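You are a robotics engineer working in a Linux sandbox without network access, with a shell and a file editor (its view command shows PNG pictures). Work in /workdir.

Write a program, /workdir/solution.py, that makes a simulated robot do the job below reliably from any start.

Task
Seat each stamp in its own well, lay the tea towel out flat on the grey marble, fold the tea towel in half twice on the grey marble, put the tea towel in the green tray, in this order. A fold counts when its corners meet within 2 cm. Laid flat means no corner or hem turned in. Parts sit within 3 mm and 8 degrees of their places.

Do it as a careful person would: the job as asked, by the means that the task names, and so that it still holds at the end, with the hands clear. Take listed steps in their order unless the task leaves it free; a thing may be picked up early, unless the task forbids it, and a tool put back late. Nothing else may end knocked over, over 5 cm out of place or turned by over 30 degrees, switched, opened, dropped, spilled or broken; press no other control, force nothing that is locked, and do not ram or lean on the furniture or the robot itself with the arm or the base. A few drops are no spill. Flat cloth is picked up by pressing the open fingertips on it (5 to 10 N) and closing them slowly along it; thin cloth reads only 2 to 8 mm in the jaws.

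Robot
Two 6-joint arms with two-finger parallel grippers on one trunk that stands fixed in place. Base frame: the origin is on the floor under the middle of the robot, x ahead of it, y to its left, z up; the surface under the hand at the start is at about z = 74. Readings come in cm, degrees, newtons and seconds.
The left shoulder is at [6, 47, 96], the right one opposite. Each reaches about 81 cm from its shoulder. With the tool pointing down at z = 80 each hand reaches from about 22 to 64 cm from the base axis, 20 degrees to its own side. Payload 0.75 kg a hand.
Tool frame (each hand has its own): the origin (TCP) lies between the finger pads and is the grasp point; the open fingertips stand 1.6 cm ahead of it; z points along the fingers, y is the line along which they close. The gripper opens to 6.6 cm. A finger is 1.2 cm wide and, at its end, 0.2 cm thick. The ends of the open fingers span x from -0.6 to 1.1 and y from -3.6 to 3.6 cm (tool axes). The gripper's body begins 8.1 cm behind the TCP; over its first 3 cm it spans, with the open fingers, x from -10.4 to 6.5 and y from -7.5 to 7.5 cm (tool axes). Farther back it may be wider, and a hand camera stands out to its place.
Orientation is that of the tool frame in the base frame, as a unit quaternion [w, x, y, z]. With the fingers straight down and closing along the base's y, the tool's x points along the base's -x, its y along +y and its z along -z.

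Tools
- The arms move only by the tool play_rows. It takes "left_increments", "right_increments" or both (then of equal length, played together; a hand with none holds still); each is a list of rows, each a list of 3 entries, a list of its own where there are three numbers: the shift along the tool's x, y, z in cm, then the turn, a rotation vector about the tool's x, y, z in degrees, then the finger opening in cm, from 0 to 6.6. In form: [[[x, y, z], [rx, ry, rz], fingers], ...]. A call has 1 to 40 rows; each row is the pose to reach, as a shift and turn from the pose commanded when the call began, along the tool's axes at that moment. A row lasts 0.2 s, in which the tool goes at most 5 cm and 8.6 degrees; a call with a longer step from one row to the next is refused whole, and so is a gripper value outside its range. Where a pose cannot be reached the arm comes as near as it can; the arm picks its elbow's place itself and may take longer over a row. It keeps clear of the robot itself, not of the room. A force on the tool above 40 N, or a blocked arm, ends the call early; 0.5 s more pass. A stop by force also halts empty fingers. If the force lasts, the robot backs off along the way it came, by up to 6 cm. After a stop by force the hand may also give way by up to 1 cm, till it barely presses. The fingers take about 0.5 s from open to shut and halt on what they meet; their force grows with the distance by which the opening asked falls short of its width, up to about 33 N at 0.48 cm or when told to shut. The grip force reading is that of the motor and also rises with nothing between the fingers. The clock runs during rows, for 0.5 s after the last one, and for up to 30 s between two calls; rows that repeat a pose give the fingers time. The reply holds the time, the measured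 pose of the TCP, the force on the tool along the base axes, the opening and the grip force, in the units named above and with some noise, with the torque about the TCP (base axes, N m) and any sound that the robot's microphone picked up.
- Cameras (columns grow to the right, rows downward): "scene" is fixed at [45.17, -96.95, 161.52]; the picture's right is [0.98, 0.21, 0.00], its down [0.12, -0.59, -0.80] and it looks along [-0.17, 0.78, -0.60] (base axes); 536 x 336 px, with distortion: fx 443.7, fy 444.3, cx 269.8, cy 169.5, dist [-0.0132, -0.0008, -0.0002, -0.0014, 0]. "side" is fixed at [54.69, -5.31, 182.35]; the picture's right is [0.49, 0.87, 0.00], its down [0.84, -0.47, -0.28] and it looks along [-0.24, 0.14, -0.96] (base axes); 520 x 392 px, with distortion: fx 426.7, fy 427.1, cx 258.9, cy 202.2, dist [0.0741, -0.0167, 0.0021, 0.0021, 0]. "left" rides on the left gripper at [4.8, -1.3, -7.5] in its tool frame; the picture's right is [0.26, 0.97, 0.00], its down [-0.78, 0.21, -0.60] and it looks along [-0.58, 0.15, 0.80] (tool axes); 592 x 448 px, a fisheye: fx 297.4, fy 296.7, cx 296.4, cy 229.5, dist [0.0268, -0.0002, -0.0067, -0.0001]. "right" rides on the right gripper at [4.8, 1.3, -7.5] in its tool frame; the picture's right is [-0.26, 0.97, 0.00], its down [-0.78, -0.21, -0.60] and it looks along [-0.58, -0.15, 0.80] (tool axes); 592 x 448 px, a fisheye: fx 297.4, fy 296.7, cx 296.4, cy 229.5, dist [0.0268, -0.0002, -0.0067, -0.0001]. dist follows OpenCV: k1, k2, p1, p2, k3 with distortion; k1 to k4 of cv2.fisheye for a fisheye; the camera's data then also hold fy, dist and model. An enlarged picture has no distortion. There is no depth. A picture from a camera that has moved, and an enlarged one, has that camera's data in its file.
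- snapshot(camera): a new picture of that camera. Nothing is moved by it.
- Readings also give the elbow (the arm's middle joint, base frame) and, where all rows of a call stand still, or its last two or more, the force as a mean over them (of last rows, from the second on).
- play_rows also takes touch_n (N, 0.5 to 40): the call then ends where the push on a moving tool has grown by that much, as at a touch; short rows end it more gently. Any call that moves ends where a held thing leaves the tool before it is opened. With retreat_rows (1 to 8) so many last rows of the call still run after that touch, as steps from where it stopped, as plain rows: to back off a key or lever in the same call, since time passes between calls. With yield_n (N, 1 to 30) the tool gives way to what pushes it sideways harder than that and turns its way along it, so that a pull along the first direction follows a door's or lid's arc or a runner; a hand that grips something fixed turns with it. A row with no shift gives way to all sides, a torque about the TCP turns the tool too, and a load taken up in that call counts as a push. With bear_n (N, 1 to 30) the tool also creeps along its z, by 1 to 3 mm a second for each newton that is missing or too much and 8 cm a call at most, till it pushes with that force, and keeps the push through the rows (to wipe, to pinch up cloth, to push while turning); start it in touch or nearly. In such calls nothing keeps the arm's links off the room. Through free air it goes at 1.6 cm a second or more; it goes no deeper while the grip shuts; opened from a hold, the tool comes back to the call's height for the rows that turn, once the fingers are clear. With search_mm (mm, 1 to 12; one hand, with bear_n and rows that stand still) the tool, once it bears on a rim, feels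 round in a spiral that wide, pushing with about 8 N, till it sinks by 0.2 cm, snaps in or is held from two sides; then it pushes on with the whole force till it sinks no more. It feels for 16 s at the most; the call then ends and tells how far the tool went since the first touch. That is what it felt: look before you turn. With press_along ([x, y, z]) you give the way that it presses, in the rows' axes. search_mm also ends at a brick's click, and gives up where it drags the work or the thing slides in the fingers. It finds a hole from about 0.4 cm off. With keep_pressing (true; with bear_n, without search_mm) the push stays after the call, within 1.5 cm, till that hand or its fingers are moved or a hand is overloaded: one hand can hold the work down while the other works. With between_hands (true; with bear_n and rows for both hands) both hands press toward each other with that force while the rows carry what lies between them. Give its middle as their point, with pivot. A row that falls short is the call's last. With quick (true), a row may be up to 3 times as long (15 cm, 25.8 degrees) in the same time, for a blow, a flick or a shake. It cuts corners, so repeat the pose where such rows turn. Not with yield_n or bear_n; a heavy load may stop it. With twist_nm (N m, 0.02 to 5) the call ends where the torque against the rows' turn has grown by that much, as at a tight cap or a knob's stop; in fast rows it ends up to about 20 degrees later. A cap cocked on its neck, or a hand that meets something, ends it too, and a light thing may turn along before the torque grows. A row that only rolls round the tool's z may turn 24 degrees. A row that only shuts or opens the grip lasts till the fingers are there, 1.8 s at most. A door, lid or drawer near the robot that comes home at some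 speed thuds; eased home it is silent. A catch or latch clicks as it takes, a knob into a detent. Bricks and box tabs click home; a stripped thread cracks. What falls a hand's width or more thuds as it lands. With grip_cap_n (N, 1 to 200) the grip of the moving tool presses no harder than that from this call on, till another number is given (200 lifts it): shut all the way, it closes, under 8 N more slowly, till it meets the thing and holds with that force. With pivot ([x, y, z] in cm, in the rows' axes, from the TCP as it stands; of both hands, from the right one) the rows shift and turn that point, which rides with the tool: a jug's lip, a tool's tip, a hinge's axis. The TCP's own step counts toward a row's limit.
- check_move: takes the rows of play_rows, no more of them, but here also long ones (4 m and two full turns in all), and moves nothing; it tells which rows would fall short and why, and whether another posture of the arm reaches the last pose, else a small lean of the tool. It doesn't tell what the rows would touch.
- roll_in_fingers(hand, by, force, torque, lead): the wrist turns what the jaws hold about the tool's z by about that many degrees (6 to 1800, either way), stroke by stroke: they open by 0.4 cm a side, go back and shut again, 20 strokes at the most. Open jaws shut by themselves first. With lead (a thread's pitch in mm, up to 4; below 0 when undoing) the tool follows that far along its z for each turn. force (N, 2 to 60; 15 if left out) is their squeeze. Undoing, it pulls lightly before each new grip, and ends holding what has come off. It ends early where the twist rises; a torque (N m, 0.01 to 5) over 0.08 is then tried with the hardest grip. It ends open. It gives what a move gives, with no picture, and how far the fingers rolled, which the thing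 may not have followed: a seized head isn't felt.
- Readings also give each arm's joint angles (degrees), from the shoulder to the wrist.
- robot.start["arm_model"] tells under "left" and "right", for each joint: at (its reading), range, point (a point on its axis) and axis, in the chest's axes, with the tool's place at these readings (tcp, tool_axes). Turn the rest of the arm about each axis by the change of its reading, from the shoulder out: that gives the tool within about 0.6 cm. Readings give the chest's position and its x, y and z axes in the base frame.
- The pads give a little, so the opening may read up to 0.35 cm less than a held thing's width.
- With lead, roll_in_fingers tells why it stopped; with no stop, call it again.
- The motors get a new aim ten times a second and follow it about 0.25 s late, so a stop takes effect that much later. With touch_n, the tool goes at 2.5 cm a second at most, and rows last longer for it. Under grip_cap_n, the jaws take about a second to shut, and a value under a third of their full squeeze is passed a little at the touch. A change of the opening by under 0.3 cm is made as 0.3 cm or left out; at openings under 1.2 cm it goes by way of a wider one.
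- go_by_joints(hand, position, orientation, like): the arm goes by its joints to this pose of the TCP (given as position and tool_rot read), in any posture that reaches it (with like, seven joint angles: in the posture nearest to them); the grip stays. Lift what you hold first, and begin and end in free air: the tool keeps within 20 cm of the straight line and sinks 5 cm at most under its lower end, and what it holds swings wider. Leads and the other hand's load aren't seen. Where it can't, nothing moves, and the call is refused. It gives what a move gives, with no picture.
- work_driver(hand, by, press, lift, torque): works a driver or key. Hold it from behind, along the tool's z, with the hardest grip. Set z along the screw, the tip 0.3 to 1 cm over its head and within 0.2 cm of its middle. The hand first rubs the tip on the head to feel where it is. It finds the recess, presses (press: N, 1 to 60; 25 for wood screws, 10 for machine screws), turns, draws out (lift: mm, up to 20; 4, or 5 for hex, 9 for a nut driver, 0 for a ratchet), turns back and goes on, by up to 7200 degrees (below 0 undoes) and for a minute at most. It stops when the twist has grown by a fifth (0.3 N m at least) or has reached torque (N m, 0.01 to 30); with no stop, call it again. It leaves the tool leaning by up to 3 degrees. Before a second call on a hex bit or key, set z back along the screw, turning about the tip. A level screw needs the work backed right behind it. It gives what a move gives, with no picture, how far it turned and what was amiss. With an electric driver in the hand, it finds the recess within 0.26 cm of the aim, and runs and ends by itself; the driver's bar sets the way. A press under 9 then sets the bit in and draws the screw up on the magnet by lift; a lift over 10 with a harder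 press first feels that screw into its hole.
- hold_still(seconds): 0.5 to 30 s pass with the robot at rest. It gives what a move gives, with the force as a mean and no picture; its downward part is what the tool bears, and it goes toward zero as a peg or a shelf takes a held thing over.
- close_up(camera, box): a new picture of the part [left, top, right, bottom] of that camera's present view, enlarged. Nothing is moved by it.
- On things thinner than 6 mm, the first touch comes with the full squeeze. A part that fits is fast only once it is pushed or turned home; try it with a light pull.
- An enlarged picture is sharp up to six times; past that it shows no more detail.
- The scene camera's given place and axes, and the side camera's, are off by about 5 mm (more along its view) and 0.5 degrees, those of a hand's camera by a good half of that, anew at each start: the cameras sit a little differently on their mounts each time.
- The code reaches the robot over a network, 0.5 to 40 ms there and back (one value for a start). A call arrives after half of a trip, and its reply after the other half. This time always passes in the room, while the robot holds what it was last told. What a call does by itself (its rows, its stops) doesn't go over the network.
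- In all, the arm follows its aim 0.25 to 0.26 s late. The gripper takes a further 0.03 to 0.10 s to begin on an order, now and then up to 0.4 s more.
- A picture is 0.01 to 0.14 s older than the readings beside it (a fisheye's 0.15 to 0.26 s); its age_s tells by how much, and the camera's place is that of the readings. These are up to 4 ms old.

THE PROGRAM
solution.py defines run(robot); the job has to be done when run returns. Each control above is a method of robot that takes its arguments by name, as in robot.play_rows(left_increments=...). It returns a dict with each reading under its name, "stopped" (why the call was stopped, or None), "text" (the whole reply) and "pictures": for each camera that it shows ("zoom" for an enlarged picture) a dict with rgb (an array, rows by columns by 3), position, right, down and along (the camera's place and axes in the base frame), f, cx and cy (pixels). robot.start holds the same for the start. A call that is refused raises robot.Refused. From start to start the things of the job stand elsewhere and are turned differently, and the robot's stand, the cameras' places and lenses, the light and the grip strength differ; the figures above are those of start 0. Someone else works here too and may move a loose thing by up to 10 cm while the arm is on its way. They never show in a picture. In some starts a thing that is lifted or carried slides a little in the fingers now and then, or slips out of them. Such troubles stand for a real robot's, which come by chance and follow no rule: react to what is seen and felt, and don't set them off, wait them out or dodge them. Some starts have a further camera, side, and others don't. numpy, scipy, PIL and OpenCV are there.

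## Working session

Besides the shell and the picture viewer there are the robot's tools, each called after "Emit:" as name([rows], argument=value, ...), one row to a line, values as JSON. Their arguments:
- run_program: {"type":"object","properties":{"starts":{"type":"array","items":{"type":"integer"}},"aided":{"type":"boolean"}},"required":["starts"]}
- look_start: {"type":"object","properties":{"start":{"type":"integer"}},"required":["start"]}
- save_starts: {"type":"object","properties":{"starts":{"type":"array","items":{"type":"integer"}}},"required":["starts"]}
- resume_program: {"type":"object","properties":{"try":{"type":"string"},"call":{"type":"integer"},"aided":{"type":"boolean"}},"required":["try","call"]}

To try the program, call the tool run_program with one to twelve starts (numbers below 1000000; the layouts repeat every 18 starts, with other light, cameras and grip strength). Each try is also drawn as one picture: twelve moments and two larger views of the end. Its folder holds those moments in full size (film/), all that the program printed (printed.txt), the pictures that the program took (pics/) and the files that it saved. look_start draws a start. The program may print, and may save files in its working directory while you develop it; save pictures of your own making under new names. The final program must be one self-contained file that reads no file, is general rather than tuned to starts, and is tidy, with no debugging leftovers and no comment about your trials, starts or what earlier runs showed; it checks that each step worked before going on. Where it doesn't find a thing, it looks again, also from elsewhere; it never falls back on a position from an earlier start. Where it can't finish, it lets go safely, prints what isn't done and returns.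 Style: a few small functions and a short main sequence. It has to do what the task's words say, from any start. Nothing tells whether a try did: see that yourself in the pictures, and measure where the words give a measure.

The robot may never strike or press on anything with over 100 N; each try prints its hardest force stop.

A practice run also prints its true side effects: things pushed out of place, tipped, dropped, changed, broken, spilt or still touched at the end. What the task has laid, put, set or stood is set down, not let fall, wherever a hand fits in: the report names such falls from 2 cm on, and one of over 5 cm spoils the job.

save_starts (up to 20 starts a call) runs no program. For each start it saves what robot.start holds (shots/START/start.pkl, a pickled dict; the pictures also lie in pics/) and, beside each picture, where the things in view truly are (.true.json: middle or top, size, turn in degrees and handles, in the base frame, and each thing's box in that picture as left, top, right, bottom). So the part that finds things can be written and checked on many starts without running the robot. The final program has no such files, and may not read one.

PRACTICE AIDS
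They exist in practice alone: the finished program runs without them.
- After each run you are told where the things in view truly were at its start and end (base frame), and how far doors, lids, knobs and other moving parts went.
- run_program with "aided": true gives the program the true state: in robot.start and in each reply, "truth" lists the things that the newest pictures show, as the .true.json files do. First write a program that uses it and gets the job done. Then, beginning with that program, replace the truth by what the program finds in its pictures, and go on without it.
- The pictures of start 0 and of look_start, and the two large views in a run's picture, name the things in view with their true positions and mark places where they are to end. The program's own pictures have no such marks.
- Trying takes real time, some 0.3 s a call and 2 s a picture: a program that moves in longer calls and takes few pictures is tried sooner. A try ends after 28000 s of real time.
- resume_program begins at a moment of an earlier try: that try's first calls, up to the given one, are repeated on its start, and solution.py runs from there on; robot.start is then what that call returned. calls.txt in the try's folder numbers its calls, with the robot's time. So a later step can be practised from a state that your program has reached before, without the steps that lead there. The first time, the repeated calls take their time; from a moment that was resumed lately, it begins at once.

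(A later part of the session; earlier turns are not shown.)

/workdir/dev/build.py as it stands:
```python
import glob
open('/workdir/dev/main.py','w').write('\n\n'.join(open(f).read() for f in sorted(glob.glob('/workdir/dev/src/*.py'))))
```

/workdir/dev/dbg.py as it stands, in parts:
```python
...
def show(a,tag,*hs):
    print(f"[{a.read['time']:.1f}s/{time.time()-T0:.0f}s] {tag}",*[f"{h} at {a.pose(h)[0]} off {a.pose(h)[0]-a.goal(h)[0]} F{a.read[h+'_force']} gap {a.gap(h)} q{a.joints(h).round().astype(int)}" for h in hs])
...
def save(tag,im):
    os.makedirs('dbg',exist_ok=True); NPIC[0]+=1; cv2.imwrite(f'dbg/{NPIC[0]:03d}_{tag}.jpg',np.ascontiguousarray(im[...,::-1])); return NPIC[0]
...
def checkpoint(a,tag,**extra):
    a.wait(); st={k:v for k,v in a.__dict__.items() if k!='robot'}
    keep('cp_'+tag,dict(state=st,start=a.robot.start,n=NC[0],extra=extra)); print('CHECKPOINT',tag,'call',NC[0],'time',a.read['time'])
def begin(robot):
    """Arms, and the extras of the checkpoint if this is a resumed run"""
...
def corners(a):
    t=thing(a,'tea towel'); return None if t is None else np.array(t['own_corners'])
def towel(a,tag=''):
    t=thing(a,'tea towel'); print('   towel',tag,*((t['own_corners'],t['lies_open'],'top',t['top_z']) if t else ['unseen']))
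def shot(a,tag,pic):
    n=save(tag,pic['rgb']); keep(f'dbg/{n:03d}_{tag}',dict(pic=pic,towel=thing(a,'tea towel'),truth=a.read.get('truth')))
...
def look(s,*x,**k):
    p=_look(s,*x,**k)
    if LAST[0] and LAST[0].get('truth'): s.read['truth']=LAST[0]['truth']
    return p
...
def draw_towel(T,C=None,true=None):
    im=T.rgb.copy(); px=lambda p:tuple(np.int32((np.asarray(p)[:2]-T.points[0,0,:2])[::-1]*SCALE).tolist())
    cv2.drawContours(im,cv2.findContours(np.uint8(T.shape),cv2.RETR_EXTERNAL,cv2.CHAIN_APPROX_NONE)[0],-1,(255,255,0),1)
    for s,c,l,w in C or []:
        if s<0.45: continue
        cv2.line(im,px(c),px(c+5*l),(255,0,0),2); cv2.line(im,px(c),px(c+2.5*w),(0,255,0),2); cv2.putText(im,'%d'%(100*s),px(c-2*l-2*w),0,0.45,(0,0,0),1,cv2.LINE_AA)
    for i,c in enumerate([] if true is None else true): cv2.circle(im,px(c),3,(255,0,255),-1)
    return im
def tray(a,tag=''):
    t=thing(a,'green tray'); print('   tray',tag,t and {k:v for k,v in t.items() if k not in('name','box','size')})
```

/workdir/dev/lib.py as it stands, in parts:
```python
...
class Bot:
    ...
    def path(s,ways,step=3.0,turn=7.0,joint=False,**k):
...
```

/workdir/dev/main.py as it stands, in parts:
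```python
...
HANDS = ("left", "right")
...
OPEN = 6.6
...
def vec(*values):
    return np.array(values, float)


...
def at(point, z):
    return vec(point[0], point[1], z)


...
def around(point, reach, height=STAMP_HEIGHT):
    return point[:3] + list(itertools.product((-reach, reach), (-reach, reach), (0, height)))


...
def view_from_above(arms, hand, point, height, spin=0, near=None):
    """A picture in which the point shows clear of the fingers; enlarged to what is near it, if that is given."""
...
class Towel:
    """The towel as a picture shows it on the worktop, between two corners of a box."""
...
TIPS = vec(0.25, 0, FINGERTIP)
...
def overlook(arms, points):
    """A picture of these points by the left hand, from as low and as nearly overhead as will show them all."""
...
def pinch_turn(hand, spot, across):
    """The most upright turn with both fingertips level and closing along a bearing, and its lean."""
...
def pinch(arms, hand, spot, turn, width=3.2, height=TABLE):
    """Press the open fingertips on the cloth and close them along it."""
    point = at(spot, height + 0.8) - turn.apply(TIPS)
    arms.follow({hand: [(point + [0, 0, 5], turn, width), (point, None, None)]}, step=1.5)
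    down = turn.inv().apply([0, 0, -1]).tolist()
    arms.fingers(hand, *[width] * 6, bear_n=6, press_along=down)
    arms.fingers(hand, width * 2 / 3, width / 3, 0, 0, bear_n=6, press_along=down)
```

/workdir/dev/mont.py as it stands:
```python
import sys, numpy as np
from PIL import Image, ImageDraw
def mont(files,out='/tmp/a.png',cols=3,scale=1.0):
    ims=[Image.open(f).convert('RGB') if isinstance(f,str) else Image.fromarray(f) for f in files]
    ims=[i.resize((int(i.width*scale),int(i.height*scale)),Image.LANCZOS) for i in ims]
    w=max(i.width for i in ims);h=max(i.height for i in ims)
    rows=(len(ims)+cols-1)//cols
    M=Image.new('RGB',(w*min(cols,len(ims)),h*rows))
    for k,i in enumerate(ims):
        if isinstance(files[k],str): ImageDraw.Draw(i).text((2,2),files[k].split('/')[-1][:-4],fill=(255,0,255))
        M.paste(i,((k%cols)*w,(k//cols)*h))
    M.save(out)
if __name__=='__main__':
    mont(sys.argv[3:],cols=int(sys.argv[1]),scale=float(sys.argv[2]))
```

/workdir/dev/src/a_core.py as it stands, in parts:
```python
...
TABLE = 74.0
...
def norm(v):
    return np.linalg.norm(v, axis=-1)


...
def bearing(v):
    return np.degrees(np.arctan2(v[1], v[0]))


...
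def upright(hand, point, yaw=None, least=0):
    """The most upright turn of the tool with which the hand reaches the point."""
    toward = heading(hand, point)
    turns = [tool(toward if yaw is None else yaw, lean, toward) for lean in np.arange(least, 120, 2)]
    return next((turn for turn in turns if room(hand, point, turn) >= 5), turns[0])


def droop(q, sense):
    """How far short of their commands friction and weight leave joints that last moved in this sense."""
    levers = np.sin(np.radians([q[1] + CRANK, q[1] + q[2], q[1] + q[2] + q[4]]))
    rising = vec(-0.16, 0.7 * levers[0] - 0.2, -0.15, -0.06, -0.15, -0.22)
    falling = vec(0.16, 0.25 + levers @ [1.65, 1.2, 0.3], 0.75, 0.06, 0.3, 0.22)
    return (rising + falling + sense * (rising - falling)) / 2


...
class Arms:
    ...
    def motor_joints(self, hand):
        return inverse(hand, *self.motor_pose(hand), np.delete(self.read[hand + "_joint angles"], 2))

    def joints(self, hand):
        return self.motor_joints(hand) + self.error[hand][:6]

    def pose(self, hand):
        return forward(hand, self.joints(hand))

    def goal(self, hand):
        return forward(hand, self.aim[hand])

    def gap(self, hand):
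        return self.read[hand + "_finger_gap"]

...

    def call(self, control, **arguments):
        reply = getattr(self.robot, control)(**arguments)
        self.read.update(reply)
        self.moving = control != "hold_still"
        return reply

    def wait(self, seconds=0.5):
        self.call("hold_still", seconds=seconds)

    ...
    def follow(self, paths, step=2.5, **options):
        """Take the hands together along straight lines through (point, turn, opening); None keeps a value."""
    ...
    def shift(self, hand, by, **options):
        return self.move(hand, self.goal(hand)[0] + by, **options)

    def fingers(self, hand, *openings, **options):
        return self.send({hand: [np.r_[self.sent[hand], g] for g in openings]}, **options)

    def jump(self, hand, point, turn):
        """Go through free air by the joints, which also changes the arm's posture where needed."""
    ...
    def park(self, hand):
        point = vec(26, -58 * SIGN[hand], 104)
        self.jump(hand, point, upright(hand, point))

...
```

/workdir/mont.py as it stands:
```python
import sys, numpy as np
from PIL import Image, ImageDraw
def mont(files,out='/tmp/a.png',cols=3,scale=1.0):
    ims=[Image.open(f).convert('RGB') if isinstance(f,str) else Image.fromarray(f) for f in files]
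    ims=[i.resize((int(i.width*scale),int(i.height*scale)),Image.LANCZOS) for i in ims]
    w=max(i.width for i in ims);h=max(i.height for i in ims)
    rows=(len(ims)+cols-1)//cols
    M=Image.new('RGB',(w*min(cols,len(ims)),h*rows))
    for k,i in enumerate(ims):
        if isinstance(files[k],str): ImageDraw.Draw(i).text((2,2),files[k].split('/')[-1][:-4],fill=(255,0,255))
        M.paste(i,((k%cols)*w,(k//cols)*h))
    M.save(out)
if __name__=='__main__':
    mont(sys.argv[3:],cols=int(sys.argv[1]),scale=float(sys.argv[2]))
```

View /tmp/a.png

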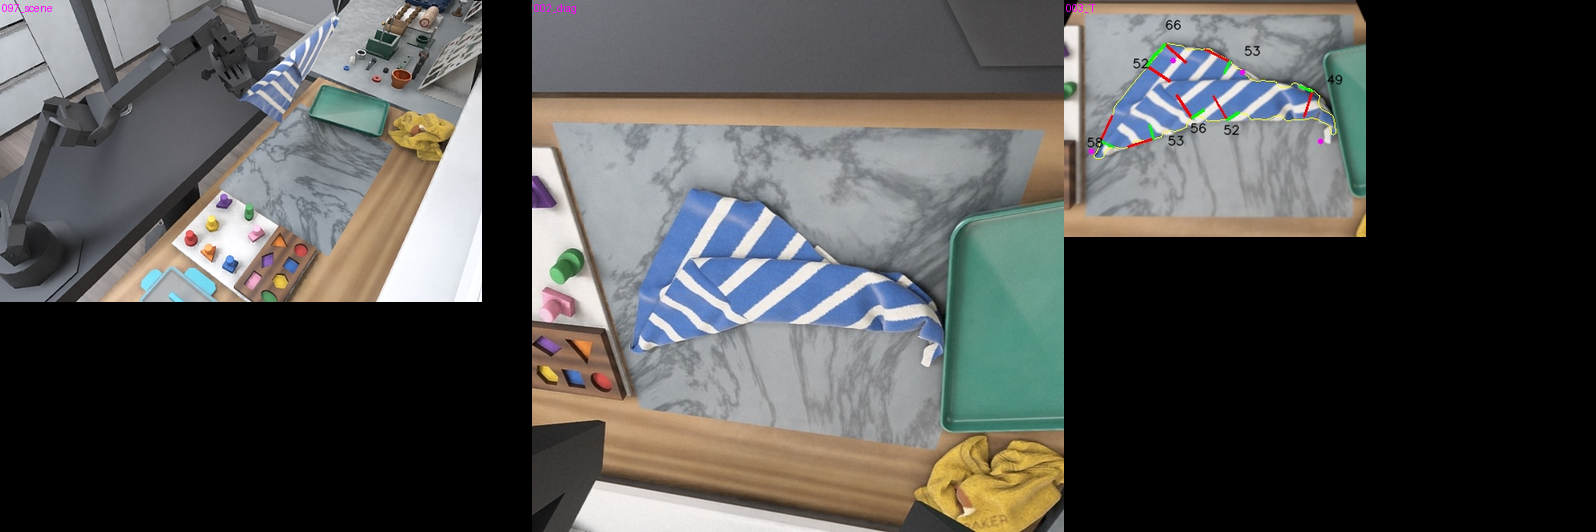

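```bash
cd /workdir; cat > solution.py <<'E'
import sys; sys.path.insert(0,'/workdir/dev')
from dbg import *
def P(h,p,yaw=None): return (p,upright(h,p,yaw),None)
def run(robot):
    a,cp=begin(robot); yc=cp['yc']
    h='right'; p,l,w=vec(27.17,15.83),vec(.67,.74),vec(.74,-.67)
    spot=p+1.7*l+0.8*w; turn,lean=pinch_turn(h,spot,bearing(w)); print(lean)
    a.jump(h,at(spot,86),turn); pinch(a,h,spot,turn); show(a,'pinched',h)
    h='left'; spot=vec(43.6,43.3); turn,lean=pinch_turn(h,spot,10)
    a.jump(h,at(spot,90),turn); pinch(a,h,spot,turn); show(a,'pinched',h); print(bearing(turn.apply([-1,0,0])))
    a.follow({h:[(a.goal(h)[0]+[0,0,10],None,None)] for h in HANDS}); show(a,'up',*HANDS); towel(a)
    x=30
    a.follow({'left':[P('left',vec(x,yc+12,112),-90)],'right':[P('right',vec(x,yc-20,112),90)]},step=2); show(a,'both','left','right'); towel(a)
    for k in range(3):
        a.fingers('left',*[0]*20,bear_n=3,press_along=a.pose('left')[1].inv().apply([0,1,0]).tolist())
        print('span',norm(a.pose('left')[0]-a.pose('right')[0]).round(2)); show(a,'bear',*HANDS); towel(a)
    a.robot.snapshot(camera='scene')
    a.shift('left',vec(0,-3,0)); checkpoint(a,'taut',yc=yc)
    for name,d,n in (('z',vec(0,0,4),1),('z2',vec(0,0,4.2),2),('x',vec(4,0,0),2),('x3',vec(4,0,0),3)):
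        g={h:a.goal(h)[0] for h in HANDS}
        a.follow({h:[(g[h]+d*k*n,None,None) for k in (1,0,1,0,1,0)] for h in HANDS},step=4.3); a.wait(1.5); show(a,name,*HANDS); towel(a); a.robot.snapshot(camera='scene')
    span=norm(a.pose('left')[0]-a.pose('right')[0])+2
    a.follow({'left':[P('left',vec(21,yc-22+span,107),-90),P('left',vec(49,yc-22+span,78),-90),P('left',vec(51,yc-22+span,76.6),-90)],'right':[P('right',vec(21,yc-22,107),90),P('right',vec(49,yc-22,78),90),P('right',vec(51,yc-22,76.6),90)]},step=2)
    show(a,'laid','left','right'); towel(a)
    a.follow({h:[(None,None,3),(a.goal(h)[0]+[0,0,8],None,None),(None,None,OPEN)] for h in HANDS},step=2)
    a.park('right')
    area=np.array([[x,yc+y,74] for x in (21,61) for y in (-26,0,26)],float)
    pic=overlook(a,area); shot(a,'laid',pic); towel(a)
    T=Towel(pic,area[0]-2,area[-1]+2); F=T.corners(); save('T',draw_towel(T,F,corners(a))); print(F[:5])
    checkpoint(a,'laid',yc=yc)
E
```

```text
(no output)
```

Emit:
resume_program(try="027_start2", call=86, aided=true)

```text
start 2: the program ran to its end; ended at 211 s after 35 calls; force stops 1, the hardest at 40 N; side effects: none; picture: runs/028_start2/film.png
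truly, at the start (base frame, cm): round biscuit stamp middle [28.0, -18.7, 77.2], turned -90.0 degrees; square biscuit stamp middle [40.8, -17.9, 77.2], turned -83.0 degrees; six-sided biscuit stamp middle [29.8, -11.9, 77.2], turned -71.0 degrees; oval biscuit stamp middle [35.8, -2.7, 77.2], turned -148.0 degrees; three-sided biscuit stamp middle [35.0, -19.1, 77.2], turned -125.0 degrees; diamond biscuit stamp middle [28.0, -4.3, 77.2], turned -120.0 degrees; oblong biscuit stamp middle [41.3, -6.9, 77.2], turned -108.0 degrees; tea towel middle [37.9, 28.4, 75.8], its own corners [[39.0, 15.1, 74.1], [43.9, 29.3, 74.1], [32.1, 39.6, 74.1], [32.9, 31.1, 76.6]], 20% lying open; grey marble top [41.0, 25.0, 74.0], turned -90.0 degrees; towel tray top [39.6, 56.6, 74.4], turned -78.0 degrees; drying board middle [40.5, -11.5, 74.5], turned -90.0 degrees; stamp holder middle [50.8, -11.5, 75.8], turned -90.0 degrees; skinning box front clip middle [37.0, -25.1, 74.6], turned to 0.0 degrees (shut 0.0, open 90.0); skinning box lid middle [37.0, -32.5, 75.7], turned -180.0 degrees; skinning box right clip middle [26.7, -32.5, 74.6], turned to 0.0 degrees (shut 0.0, open 90.0); green tray middle [39.6, 56.6, 75.1], turned -78.0 degrees
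truly, at the end (base frame, cm): round biscuit stamp middle [28.0, -18.7, 77.2], turned -90.0 degrees; square biscuit stamp middle [40.8, -17.9, 77.2], turned -83.0 degrees; six-sided biscuit stamp middle [29.8, -11.9, 77.2], turned -71.0 degrees; oval biscuit stamp middle [35.8, -2.7, 77.2], turned -148.0 degrees; three-sided biscuit stamp middle [35.0, -19.1, 77.2], turned -125.0 degrees; diamond biscuit stamp middle [28.0, -4.3, 77.2], turned -120.0 degrees; oblong biscuit stamp middle [41.3, -6.9, 77.2], turned -108.0 degrees; tea towel middle [35.9, 6.2, 75.5], its own corners [[30.7, 3.2, 74.1], [49.3, 2.7, 74.3], [28.9, 0.4, 74.9], [30.4, 11.2, 74.1]], 23% lying open; grey marble top [41.0, 25.0, 74.0], turned -90.0 degrees; towel tray top [39.6, 56.6, 74.4], turned -78.0 degrees; grid middle [30.5, -54.0, 76.4], turned -90.0 degrees; tray middle [32.0, -74.5, 74.8], turned -90.0 degrees; skinning box middle [46.0, -54.0, 77.5], turned -90.0 degrees; skinning box back clip middle [37.0, -39.9, 74.6], turned to 0.0 degrees (shut 0.0, open 90.0); skinning box right clip middle [26.7, -32.5, 74.6], turned to 0.0 degrees (shut 0.0, open 90.0); skinning box lid middle [37.0, -32.5, 75.7], turned -180.0 degrees
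truly, parts that move: skinning box front clip turns from 0 (shut) to 90 (open) degrees: 0 at the start, 0 to 0 on the way, 0 at the end; skinning box right clip turns from 0 (shut) to 90 (open) degrees: 0 at the start, 0 to 0 on the way, 0 at the end; skinning box left clip turns from 0 (shut) to 90 (open) degrees: 0 at the start, 0 to 0 on the way, 0 at the end; skinning box back clip turns from 0 (shut) to 90 (open) degrees: 0 at the start, 0 to 0 on the way, 0 at the end
```

```bash
cd /workdir; cut -c1-300 runs/028_start2/log.txt | head -40
```

```text
resumed /workdir/runs/027_start2/cp_diag.pkl
30
[142.3s/144s] pinched right at [28.55 16.65 75.96] off [0. 0. 0.] F[-1.6, -3.2, 10.5] gap 0.26 q[ 74  65  45 -19  42  37]
   note: 149.6 play_rows ['stopped in row 2 (left hand): the force on the tool passed its limit at 40 N (the readings are from after the stop); the commanded pose is now the measured one']
[149.6s/164s] pinched left at [43.36 42.84 75.58] off [0. 0. 0.] F[-4.4, -1.4, -1.5] gap 1.18 q[  6  29 114   0  37 -74]
-80.0
[151.2s/169s] up left at [43.66 42.79 86.15] off [ 0.29 -0.05  0.58] F[-1.4, 0.5, -7.0] gap 0.0 q[  6  14 111   0  53 -73] right at [28.53 17.   87.83] off [-0.03  0.35  1.87] F[0.3, -0.6, -5.6] gap 0.26 q[ 74  54  44 -17  52  33]
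   towel  [[45.1, 44.4, 74.9], [29.4, 17.5, 84.9], [38.5, 0.3, 74.4], [32.3, 30.0, 74.1]] 0.31 top 87.3
[155.1s/185s] both left at [ 29.8   36.88 112.4 ] off [-0.2  -0.12  0.4 ] F[0.6, 0.8, -7.0] gap 0.0 q[ 23 -18  97   0 101 -67] right at [ 29.76   4.49 113.32] off [-0.24 -0.51  1.32] F[-9.3, -18.4, -13.1] gap 0.26 q[ 65  32  32   0  90 -25]
   towel  [[25.3, 14.9, 74.4], [29.6, 5.0, 109.6], [32.5, 1.4, 86.1], [30.4, 20.2, 74.1]] 0.19 top 112.7
span 34.82
[159.7s/196s] bear left at [ 29.74  39.31 112.66] off [0. 0. 0.] F[7.9, -4.0, 6.9] gap 0.0 q[ 18 -20  98   0 101 -72] right at [ 29.78   4.5  113.32] off [-0.22 -0.5   1.32] F[-6.2, -11.7, -8.0] gap 0.26 q[ 65  32  32   0  90 -25]
   towel  [[25.3, 14.8, 74.5], [29.6, 5.0, 109.6], [32.4, 2.6, 86.0], [30.4, 20.2, 74.1]] 0.19 top 112.7
span 37.22
[164.2s/208s] bear left at [ 29.51  41.72 112.59] off [0. 0. 0.] F[7.7, -2.8, 5.8] gap 0.0 q[ 13 -22  99   0 101 -77] right at [ 29.8    4.51 113.3 ] off [-0.2  -0.49  1.3 ] F[-4.8, -10.2, -4.9] gap 0.26 q[ 65  32  32   0  90 -25]
   towel  [[25.3, 14.8, 74.5], [29.6, 5.0, 109.6], [32.9, 2.7, 86.1], [30.4, 20.2, 74.1]] 0.19 top 112.7
span 40.19
[168.7s/219s] bear left at [ 29.26  44.7  112.48] off [0. 0. 0.] F[7.7, -1.2, 4.9] gap 0.0 q[  6 -23 100   0 102 -84] right at [ 29.84   4.53 113.28] off [-0.16 -0.47  1.28] F[-3.4, -6.9, -3.0] gap 0.26 q[ 65  33  31   0  91 -25]
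   towel  [[25.3, 14.8, 74.6], [29.6, 5.0, 109.6], [31.8, 2.0, 85.9], [30.4, 20.2, 74.1]] 0.19 top 112.7
CHECKPOINT taut call 102 time 170.8
[174.5s/234s] z left at [ 28.88  41.61 112.75] off [-0.38 -0.09  0.27] F[7.9, -0.1, 6.9] gap 0.0 q[ 14 -23 100   0 101 -76] right at [ 29.85   4.36 113.68] off [-0.15 -0.64  1.68] F[7.7, 18.3, 8.8] gap 0.26 q[ 65  33  30   0  91 -25]
   towel  [[26.9, 5.6, 74.5], [29.6, 4.8, 109.9], [32.4, 3.2, 86.4], [30.3, 17.8, 74.1]] 0.17 top 113.1
[180.7s/251s] z2 left at [ 28.73  41.82 112.83] off [-0.53  0.11  0.35] F[7.3, -1.2, 5.8] gap 0.0 q[ 13 -23 100   0 102 -77] right at [ 29.89   4.11 114.19] off [-0.11 -0.89  2.19] F[5.5, 12.8, 8.9] gap 0.26 q[ 65  31  32   0  90 -25]
   towel  [[26.7, 4.5, 74.1], [29.7, 4.7, 110.4], [32.5, 2.5, 86.9], [29.1, 11.3, 74.1]] 0.14 top 113.6
[187.0s/270s] x left at [ 28.78  41.76 112.78] off [-0.48  0.05  0.29] F[7.2, -1.4, 4.4] gap 0.0 q[ 13 -23 100   0 101 -77] right at [ 29.57   4.33 113.29] off [-0.43 -0.67  1.29] F[-0.1, -0.8, -5.0] gap 0.26 q[ 65  31  34   0  89 -25]
   towel  [[26.4, 4.3, 74.2], [29.4, 4.9, 109.5], [33.0, 3.4, 86.1], [29.3, 11.0, 74.1]] 0.14 top 112.7
[194.4s/295s] x3 left at [ 28.74  41.79 112.74] off [-0.52  0.08  0.26] F[7.8, -0.5, 4.9] gap 0.0 q[ 13 -24 100   0 101 -77] right at [ 29.71   4.37 113.27] off [-0.29 -0.63  1.27] F[9.5, 20.9, 10.4] gap 0.26 q[ 65  32  33   0  90 -25]
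   towel  [[29.4, 2.6, 74.1], [29.6, 4.9, 109.6], [32.9, 3.4, 86.1], [29.4, 10.9, 74.1]] 0.13 top 112.7
[200.8s/320s] laid left at [51.13 42.45 77.54] off [0.13 0.02 0.94] F[-11.8, 0.4, 2.1] gap 0.0 q[  6  35  95   0  49 -85] right at [51.05  3.64 78.23] off [0.05 0.64 1.63] F[3.5, 3.8, 3.6] gap 0.26 q[ 48  62  45   1  43 -43]
   towel  [[30.6, 3.2, 74.1], [50.1, 3.8, 75.5], [28.8, 0.3, 74.9], [30.2, 11.2, 74.1]] 0.23 top 79.3
   towel  [[30.7, 3.2, 74.1], [49.3, 2.7, 74.3], [28.9, 0.4, 74.9], [30.4, 11.2, 74.1]] 0.23 top 79.2
[(np.float64(0.7434257128838477), array([28., -3.]), array([-0.21,  0.98]), array([0.98, 0.21])), (np.float64(0.6647421264343757), array([27.17, 12.33]), array([0.81, 0.59]), array([ 0.59, -0.81])), (np.float64(0.5305099334981711), array([52.67,  2.17]), array([-0.1 ,  0.99]), array([-0.99, -0.1 ]))
CHECKPOINT laid call 121 time 211.2
```

View /workdir/runs/028_start2/film.png

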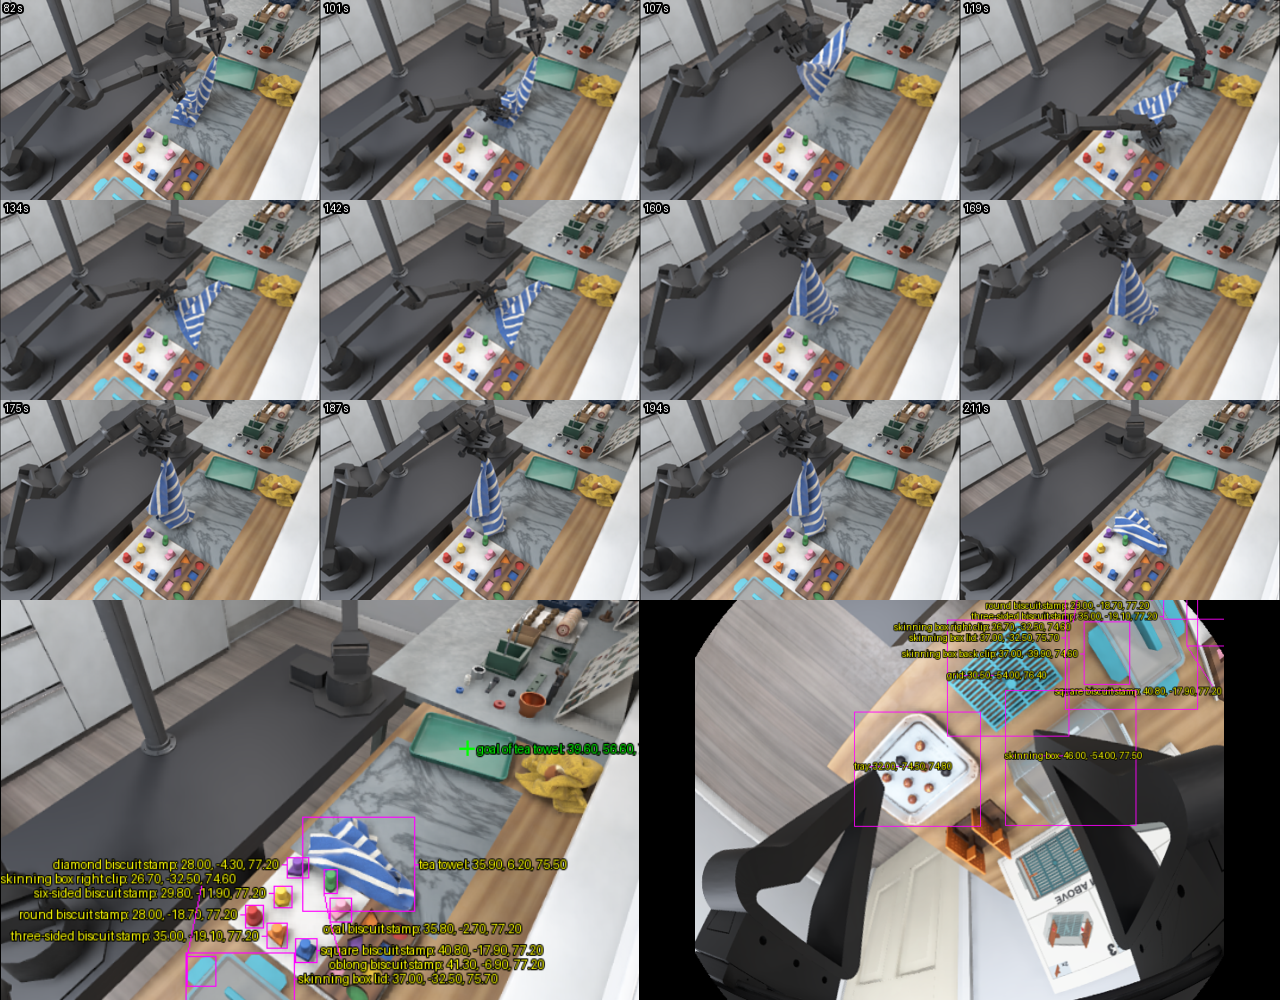

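```bash
cd /workdir
python3 - <<'E'
s=open('dev/src/a_core.py').read()
s=s.replace('''    def call(self, control''','''    def recover_aim(self, hand):
        """Tell the robot's present command from where the hand hangs after a move through free air."""
        self.aim[hand] = self.joints(hand)
        self.sent[hand] = self.motor_joints(hand) - droop(self.aim[hand], self.sense[hand])

    def call(self, control''')
open('dev/src/a_core.py','w').write(s)
E
python3 dev/build.py
cat > solution.py <<'E'
import sys; sys.path.insert(0,'/workdir/dev')
from dbg import *
def P(h,p,yaw=None): return (p,upright(h,p,yaw),None)
def run(robot):
    a,cp=begin(robot); yc=cp['yc']
    h='left'; spot=vec(43.6,43.3); turn,lean=pinch_turn(h,spot,10)
    a.jump(h,at(spot,90),turn)
    point=at(spot,TABLE+0.8)-turn.apply(TIPS)
    a.follow({h:[(point+[0,0,5],turn,3.2),(point,None,None)]},step=1.5); show(a,'above',h); tray(a)
    shot(a,'above',a.look(h))
    for k in range(4): a.shift(h,vec(0,0,-0.3)); show(a,'down',h)
    for g in (2.6,2,1.4,0.8,0): a.fingers(h,g,g); show(a,'close',h); print(a.read['left_grasp_force'])
    tray(a); shot(a,'shut',a.look(h))
    a.shift(h,vec(0,0,5)); show(a,'up',h); towel(a)
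    h='right'; p,l,w=vec(27.17,15.83),vec(.67,.74),vec(.74,-.67)
    T=Towel(view_from_above(a,h,p,90,0,around(at(p,74),8,1)),p-7,p+7); F=T.corners(); print(F[0]); s,p,l,w=F[0]
    spot=p+1.7*l+0.8*w; turn,lean=pinch_turn(h,spot,bearing(w)); print(lean)
    point=at(spot,TABLE+0.8)-turn.apply(TIPS)
    a.follow({h:[(point+[0,0,5],turn,3.2),(point,None,None)]},step=1.5); show(a,'above',h)
    for k in range(5): a.shift(h,vec(0,0,-0.3)); show(a,'down',h)
    for g in (2.6,2,1.4,0.8,0): a.fingers(h,g,g); show(a,'close',h); print(a.read['right_grasp_force'])
    a.shift(h,vec(0,0,5)); show(a,'up',h); towel(a)
    if min(a.gap(h) for h in HANDS)<0.05: return
    x=30
    a.follow({'left':[P('left',vec(x,yc+12,114),-90)],'right':[P('right',vec(x,yc-20,114),90)]},step=2); show(a,'both','left','right'); towel(a)
    last=0
    for span in np.arange(33.5,48,1.5):
        a.follow({'left':[P('left',vec(x,yc-20+span,114),-90)]}); now=norm(a.pose('left')[0]-a.pose('right')[0])
        print(span,'true',now.round(2),[a.gap(h) for h in HANDS],a.read['left_force'],a.read['right_force'])
        if span-now>1.3: break
    towel(a); a.robot.snapshot(camera='scene')
    a.shift('left',vec(0,now-span-2,0)); checkpoint(a,'taut',yc=yc)
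    for name,d,n in (('z',vec(0,0,4),1),('x',vec(4,0,0),2),('x3',vec(4,0,0),3)):
        g={h:a.goal(h)[0] for h in HANDS}
        a.follow({h:[(g[h]+d*k*n,None,None) for k in (1,0,1,0,1,0)] for h in HANDS},step=4.3); a.wait(1.5); towel(a,name); a.robot.snapshot(camera='scene')
    span=norm(a.pose('left')[0]-a.pose('right')[0])+1.5
    a.follow({'left':[P('left',vec(21,yc-22+span,107),-90),P('left',vec(49,yc-22+span,78),-90),P('left',vec(51,yc-22+span,76.2),-90)],'right':[P('right',vec(21,yc-22,107),90),P('right',vec(49,yc-22,78),90),P('right',vec(51,yc-22,76.2),90)]},step=2)
    show(a,'laid','left','right'); towel(a)
    a.follow({h:[(None,None,3),(a.goal(h)[0]+[0,0,8],None,None),(None,None,OPEN)] for h in HANDS},step=2)
    a.park('right')
    area=np.array([[x,yc+y,74] for x in (21,61) for y in (-26,0,26)],float)
    pic=overlook(a,area); shot(a,'laid',pic); towel(a)
    T=Towel(pic,area[0]-2,area[-1]+2); F=T.corners(); save('T',draw_towel(T,F,corners(a)))
    checkpoint(a,'laid',yc=yc)
E
```

```text
(no output)
```

Emit:
resume_program(try="027_start2", call=86, aided=true)

```text
start 2: the program ran to its end; ended at 163 s after 31 calls; force stops 1, the hardest at 40 N; side effects: tea towel is still touched; picture: runs/029_start2/film.png
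truly, at the start (base frame, cm): round biscuit stamp middle [28.0, -18.7, 77.2], turned -90.0 degrees; square biscuit stamp middle [40.8, -17.9, 77.2], turned -83.0 degrees; six-sided biscuit stamp middle [29.8, -11.9, 77.2], turned -71.0 degrees; oval biscuit stamp middle [35.8, -2.7, 77.2], turned -148.0 degrees; three-sided biscuit stamp middle [35.0, -19.1, 77.2], turned -125.0 degrees; diamond biscuit stamp middle [28.0, -4.3, 77.2], turned -120.0 degrees; oblong biscuit stamp middle [41.3, -6.9, 77.2], turned -108.0 degrees; tea towel middle [37.9, 28.4, 75.8], its own corners [[39.0, 15.1, 74.1], [43.9, 29.3, 74.1], [32.1, 39.6, 74.1], [32.9, 31.1, 76.6]], 20% lying open; grey marble top [41.0, 25.0, 74.0], turned -90.0 degrees; towel tray top [39.6, 56.6, 74.4], turned -78.0 degrees; drying board middle [40.5, -11.5, 74.5], turned -90.0 degrees; stamp holder middle [50.8, -11.5, 75.8], turned -90.0 degrees; skinning box front clip middle [37.0, -25.1, 74.6], turned to 0.0 degrees (shut 0.0, open 90.0); skinning box lid middle [37.0, -32.5, 75.7], turned -180.0 degrees; skinning box right clip middle [26.7, -32.5, 74.6], turned to 0.0 degrees (shut 0.0, open 90.0); green tray middle [39.6, 56.6, 75.1], turned -78.0 degrees
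truly, at the end (base frame, cm): round biscuit stamp middle [28.0, -18.7, 77.2], turned -90.0 degrees; square biscuit stamp middle [40.8, -17.9, 77.2], turned -83.0 degrees; six-sided biscuit stamp middle [29.8, -11.9, 77.2], turned -71.0 degrees; oval biscuit stamp middle [35.8, -2.7, 77.2], turned -148.0 degrees; three-sided biscuit stamp middle [35.0, -19.1, 77.2], turned -125.0 degrees; diamond biscuit stamp middle [28.0, -4.3, 77.2], turned -120.0 degrees; oblong biscuit stamp middle [41.3, -6.9, 77.2], turned -108.0 degrees; tea towel middle [37.4, 25.0, 75.2], its own corners [[45.0, 44.6, 74.8], [32.2, 16.2, 74.5], [42.5, 0.3, 74.5], [32.4, 29.1, 74.1]], 31% lying open; grey marble top [41.0, 25.0, 74.0], turned -90.0 degrees; towel tray top [39.6, 56.6, 74.4], turned -78.0 degrees; green tray middle [39.6, 56.6, 75.1], turned -78.0 degrees; drying board middle [40.5, -11.5, 74.5], turned -90.0 degrees; yellow t-shirt middle [65.4, 59.7, 77.1], its own corners (two of the hem, then the upper outer ends) [[68.6, 60.8, 74.9], [66.0, 61.5, 74.1], [59.6, 68.3, 74.1], [68.1, 49.7, 74.2]], the middle of its top edge [61.0, 58.0, 74.2], 21% lying open; stamp holder middle [50.8, -11.5, 75.8], turned -90.0 degrees; skinning box front clip middle [37.0, -25.1, 74.6], turned to 0.0 degrees (shut 0.0, open 90.0); red setting ring middle [40.5, 82.5, 74.5], turned -90.0 degrees
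truly, parts that move: skinning box front clip turns from 0 (shut) to 90 (open) degrees: 0 at the start, 0 to 0 on the way, 0 at the end; skinning box right clip turns from 0 (shut) to 90 (open) degrees: 0 at the start, 0 to 0 on the way, 0 at the end; skinning box back clip turns from 0 (shut) to 90 (open) degrees: 0 at the start, 0 to 0 on the way, 0 at the end
```

```bash
cd /workdir; cut -c1-200 runs/029_start2/log.txt | head -50; python3 dev/mont.py 2 1 runs/029_start2/dbg/*.jpg
```

```text
resumed /workdir/runs/027_start2/cp_diag.pkl
[133.5s/4s] above left at [43.66 42.94 76.54] off [ 0.01 -0.11  0.09] F[2.7, 0.3, 4.8] gap 3.18 q[  6  27 114   0  39 -73]
   tray  {'centre': [39.6, 56.6, 75.1], 'yaw': -78.0, 'tilt': 0, 'foot_top_z': [74.0, 76.2]}
[135.3s/10s] down left at [43.62 42.93 76.18] off [-0.03 -0.13  0.03] F[1.4, -0.5, 4.3] gap 3.18 q[  6  28 114   0  38 -73]
[136.1s/12s] down left at [43.62 42.93 75.86] off [-0.03 -0.12  0.01] F[2.3, -0.7, 4.6] gap 3.18 q[  6  28 114   0  38 -73]
[136.8s/13s] down left at [43.6  42.94 75.57] off [-0.04 -0.11  0.02] F[2.2, -0.3, 6.7] gap 3.18 q[  6  29 114   0  37 -73]
[137.5s/15s] down left at [43.64 42.95 75.56] off [-0.01 -0.11  0.31] F[1.8, 0.6, 13.7] gap 3.22 q[  6  29 114   0  37 -73]
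[138.5s/17s] close left at [43.45 42.93 75.55] off [-0.19 -0.13  0.3 ] F[-0.9, -0.5, 19.6] gap 2.74 q[  6  29 114   0  37 -74]
4.5
[139.4s/19s] close left at [43.4  42.91 75.55] off [-0.24 -0.14  0.3 ] F[-4.0, -0.4, 19.7] gap 2.29 q[  6  29 114   0  37 -74]
10.4
   note: 140.1 play_rows ['stopped in row 1 (left hand): the force on the tool passed its limit at 40 N (the readings are from after the stop); the commanded pose is now the measured one']
[140.1s/21s] close left at [43.29 42.86 75.56] off [0. 0. 0.] F[-2.9, -0.3, 7.8] gap 1.7 q[  6  29 114   0  38 -74]
0.0
[141.2s/23s] close left at [43.37 42.94 75.58] off [0.08 0.09 0.01] F[-6.1, 1.5, 0.2] gap 0.78 q[  6  29 114   0  37 -74]
0.1
[142.2s/24s] close left at [43.42 42.93 75.58] off [0.13 0.07 0.01] F[1.7, -0.2, 1.0] gap 0.0 q[  6  29 114   0  37 -74]
24.3
   tray  {'centre': [39.6, 56.6, 75.1], 'yaw': -78.0, 'tilt': 0, 'foot_top_z': [74.0, 76.2]}
[144.2s/28s] up left at [43.83 42.94 81.06] off [0.54 0.09 0.49] F[-1.9, 1.8, -6.9] gap 0.0 q[  6  21 113   0  45 -73]
   towel  [[45.2, 44.5, 74.7], [30.2, 17.3, 74.1], [47.1, 2.1, 74.4], [32.4, 30.0, 74.1]] 0.33 top 77.7
(np.float64(0.6846077335265272), array([33.  , 10.83]), array([0.59, 0.81]), array([-0.81,  0.59]))
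22
[151.0s/35s] above right at [33.23 12.28 76.56] off [ 0.1  -0.09  0.13] F[-6.8, -13.5, 4.2] gap 3.18 q[67 63 45 -6 51 16]
[151.7s/37s] down right at [33.23 12.26 76.15] off [ 0.1  -0.1   0.03] F[-8.7, -19.5, 4.2] gap 3.18 q[67 64 45 -6 51 16]
[152.4s/39s] down right at [33.3  12.41 76.01] off [0.17 0.05 0.18] F[-4.2, -11.5, 4.3] gap 3.18 q[67 64 44 -6 50 16]
[153.2s/41s] down right at [33.34 12.5  76.  ] off [0.21 0.14 0.47] F[-7.9, -18.4, 6.8] gap 3.18 q[67 64 44 -6 50 16]
[153.9s/43s] down right at [33.42 12.69 75.97] off [0.29 0.33 0.75] F[-3.3, -7.2, 6.7] gap 3.18 q[67 64 44 -6 50 16]
[154.6s/45s] down right at [33.5  12.88 75.98] off [0.37 0.52 1.06] F[1.6, 4.7, 7.8] gap 3.22 q[67 64 44 -6 49 16]
[155.8s/48s] close right at [33.54 12.91 75.97] off [0.42 0.55 1.05] F[2.5, 6.5, 8.3] gap 2.63 q[67 64 44 -6 49 16]
0.1
[156.9s/51s] close right at [33.56 12.91 75.99] off [0.43 0.54 1.06] F[2.3, 7.5, 8.4] gap 1.92 q[67 64 44 -6 49 16]
0.1
[158.2s/55s] close right at [33.58 12.94 75.99] off [0.45 0.58 1.06] F[2.4, 6.9, 8.6] gap 1.37 q[67 64 44 -6 49 16]
0.0
[160.1s/60s] close right at [33.53 12.96 75.99] off [0.4  0.59 1.06] F[-1.4, -5.0, 8.5] gap 0.81 q[67 64 44 -7 49 16]
0.1
[161.2s/63s] close right at [33.49 12.93 75.99] off [0.36 0.57 1.07] F[-2.1, -4.4, 7.8] gap 0.22 q[67 64 44 -6 49 16]
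18.7
[162.8s/68s] up right at [33.29 12.43 79.86] off [ 0.16  0.07 -0.06] F[-0.5, -1.4, -6.2] gap 0.22 q[67 60 44 -6 55 15]
   towel  [[45.0, 44.6, 74.8], [32.2, 16.2, 74.5], [42.5, 0.3, 74.5], [32.4, 29.1, 74.1]] 0.31 top 79.2
```

View /tmp/a.png

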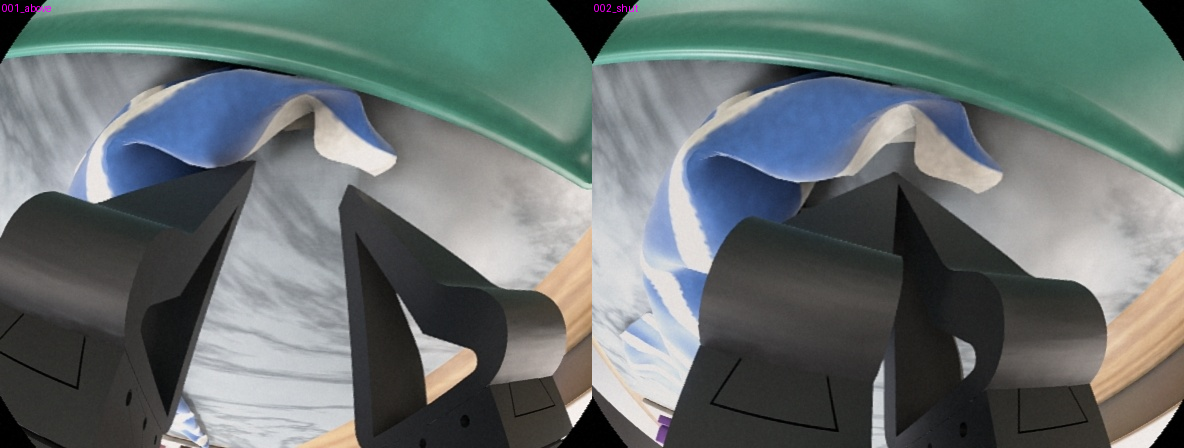

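```bash
cd /workdir
cat > solution.py <<'E'
import sys; sys.path.insert(0,'/workdir/dev')
from dbg import *
def P(h,p,yaw=None): return (p,upright(h,p,yaw),None)
def run(robot):
    a,cp=begin(robot); yc=cp['yc']
    h='right'; c=corners(a)[1]
    T=Towel(view_from_above(a,h,c,92,0,around(c,12,1)),c-12,c+12); F=T.corners(); save('T',draw_towel(T,F,corners(a)))
    s,p,l,w=min(F,key=lambda f:norm(f[1]-c[:2])); print(s,p,l,w)
    spot=p+1.7*l+0.8*w; turn,lean=pinch_turn(h,spot,bearing(w)); print(lean)
    pinch(a,h,spot,turn); show(a,'pinched',h)
    a.shift(h,vec(0,0,5)); show(a,'up',h); towel(a); a.recover_aim(h)
    if min(a.gap(h) for h in HANDS)<0.05: return
    x=30
    a.follow({'left':[P('left',vec(x,yc+12,114),-90)],'right':[P('right',vec(x,yc-20,114),90)]},step=2); show(a,'both','left','right'); towel(a)
    for span in np.arange(33.5,48,1.5):
        a.follow({'left':[P('left',vec(x,yc-20+span,114),-90)]}); now=norm(a.pose('left')[0]-a.pose('right')[0])
        print(span,'true',now.round(2),[a.gap(h) for h in HANDS],a.read['left_force'],a.read['right_force'],norm(corners(a)[0]-corners(a)[1]))
        if span-now>1.3: break
    towel(a); a.robot.snapshot(camera='scene')
    span=min(now-1,42); a.follow({'left':[P('left',vec(x,yc-20+span-2,114),-90)]}); checkpoint(a,'taut',yc=yc)
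    for name,d,n in (('z',vec(0,0,4),1),('x',vec(4,0,0),2),('x3',vec(4,0,0),3)):
        g={h:a.goal(h)[0] for h in HANDS}
        a.follow({h:[(g[h]+d*k*n,None,None) for k in (1,0,1,0,1,0)] for h in HANDS},step=4.3); a.wait(1.5); towel(a,name); a.robot.snapshot(camera='scene')
    a.follow({'left':[P('left',vec(21,yc-22+span,107),-90),P('left',vec(51,yc-22+span,78),-90),P('left',vec(53,yc-22+span,76.2),-90)],'right':[P('right',vec(21,yc-22,107),90),P('right',vec(51,yc-22,78),90),P('right',vec(53,yc-22,76.2),90)]},step=2)
    show(a,'laid','left','right'); towel(a)
    a.follow({h:[(None,None,3),(a.goal(h)[0]+[0,0,8],None,None),(None,None,OPEN)] for h in HANDS},step=2)
    a.park('right')
    area=np.array([[x,yc+y,74] for x in (21,61) for y in (-26,0,26)],float)
    pic=overlook(a,area); shot(a,'laid',pic); towel(a)
    T=Towel(pic,area[0]-2,area[-1]+2); F=T.corners(); save('T',draw_towel(T,F,corners(a)))
    checkpoint(a,'laid',yc=yc)
E
```

```text
(no output)
```

Emit:
resume_program(try="022_start13", call=60, aided=true)

```text
start 13: the program ran to its end; ended at 144 s after 34 calls; force stops 0; side effects: none; picture: runs/030_start13/film.png
truly, at the start (base frame, cm): round biscuit stamp middle [28.0, -28.7, 77.2], turned -90.0 degrees; square biscuit stamp middle [34.5, -14.3, 77.2], turned -65.0 degrees; six-sided biscuit stamp middle [40.4, -13.6, 77.2], turned 109.0 degrees; oval biscuit stamp middle [34.5, -21.5, 77.2], turned -40.0 degrees; three-sided biscuit stamp middle [35.0, -29.1, 77.2], turned -125.0 degrees; diamond biscuit stamp middle [28.0, -14.3, 77.2], turned -120.0 degrees; oblong biscuit stamp middle [40.7, -21.5, 77.2], turned -80.0 degrees; tea towel middle [41.3, 16.9, 75.7], its own corners [[40.6, 2.8,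 74.1], [47.1, 16.2, 74.1], [35.8, 28.5, 74.1], [44.8, 20.7, 77.6]], 21% lying open; grey marble top [41.0, 15.0, 74.0], turned -90.0 degrees; towel tray top [40.9, 48.0, 74.4], turned -95.0 degrees; drying board middle [40.5, -21.5, 74.5], turned -90.0 degrees; green tray middle [40.9, 48.0, 75.1], turned -95.0 degrees; stamp holder middle [50.8, -21.5, 75.8], turned -90.0 degrees; skinning box front clip middle [37.0, -35.1, 74.6], turned to 0.0 degrees (shut 0.0, open 90.0)
truly, at the end (base frame, cm): round biscuit stamp middle [28.0, -28.7, 77.2], turned -90.0 degrees; square biscuit stamp middle [34.5, -14.3, 77.2], turned -65.0 degrees; six-sided biscuit stamp middle [40.4, -13.6, 77.2], turned 109.0 degrees; oval biscuit stamp middle [34.5, -21.5, 77.2], turned -40.0 degrees; three-sided biscuit stamp middle [35.0, -29.1, 77.2], turned -125.0 degrees; diamond biscuit stamp middle [28.0, -14.3, 77.2], turned -120.0 degrees; oblong biscuit stamp middle [40.7, -21.5, 77.2], turned -80.0 degrees; tea towel middle [43.7, 11.4, 74.4], its own corners [[54.7, 34.4, 76.0], [54.8, -8.4, 75.4], [37.6, -12.8, 75.1], [24.8, 28.3, 74.1]], 78% lying open; grey marble top [41.0, 15.0, 74.0], turned -90.0 degrees; towel tray top [40.9, 48.0, 74.4], turned -95.0 degrees; grid middle [30.5, -64.0, 76.4], turned -90.0 degrees; skinning box back clip middle [37.0, -49.9, 74.6], turned to 0.0 degrees (shut 0.0, open 90.0); skinning box right clip middle [26.7, -42.5, 74.6], turned to 0.0 degrees (shut 0.0, open 90.0); skinning box middle [46.0, -64.0, 77.5], turned -90.0 degrees; skinning box lid middle [37.0, -42.5, 75.7], turned -180.0 degrees; skinning box front clip middle [37.0, -35.1, 74.6], turned to 0.0 degrees (shut 0.0, open 90.0)
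truly, parts that move: skinning box front clip turns from 0 (shut) to 90 (open) degrees: 0 at the start, 0 to 0 on the way, 0 at the end; skinning box back clip turns from 0 (shut) to 90 (open) degrees: 0 at the start, 0 to 0 on the way, 0 at the end; skinning box right clip turns from 0 (shut) to 90 (open) degrees: 0 at the start, 0 to 0 on the way, 0 at the end; skinning box left clip turns from 0 (shut) to 90 (open) degrees: 0 at the start, 0 to 0 on the way, 0 at the end
```

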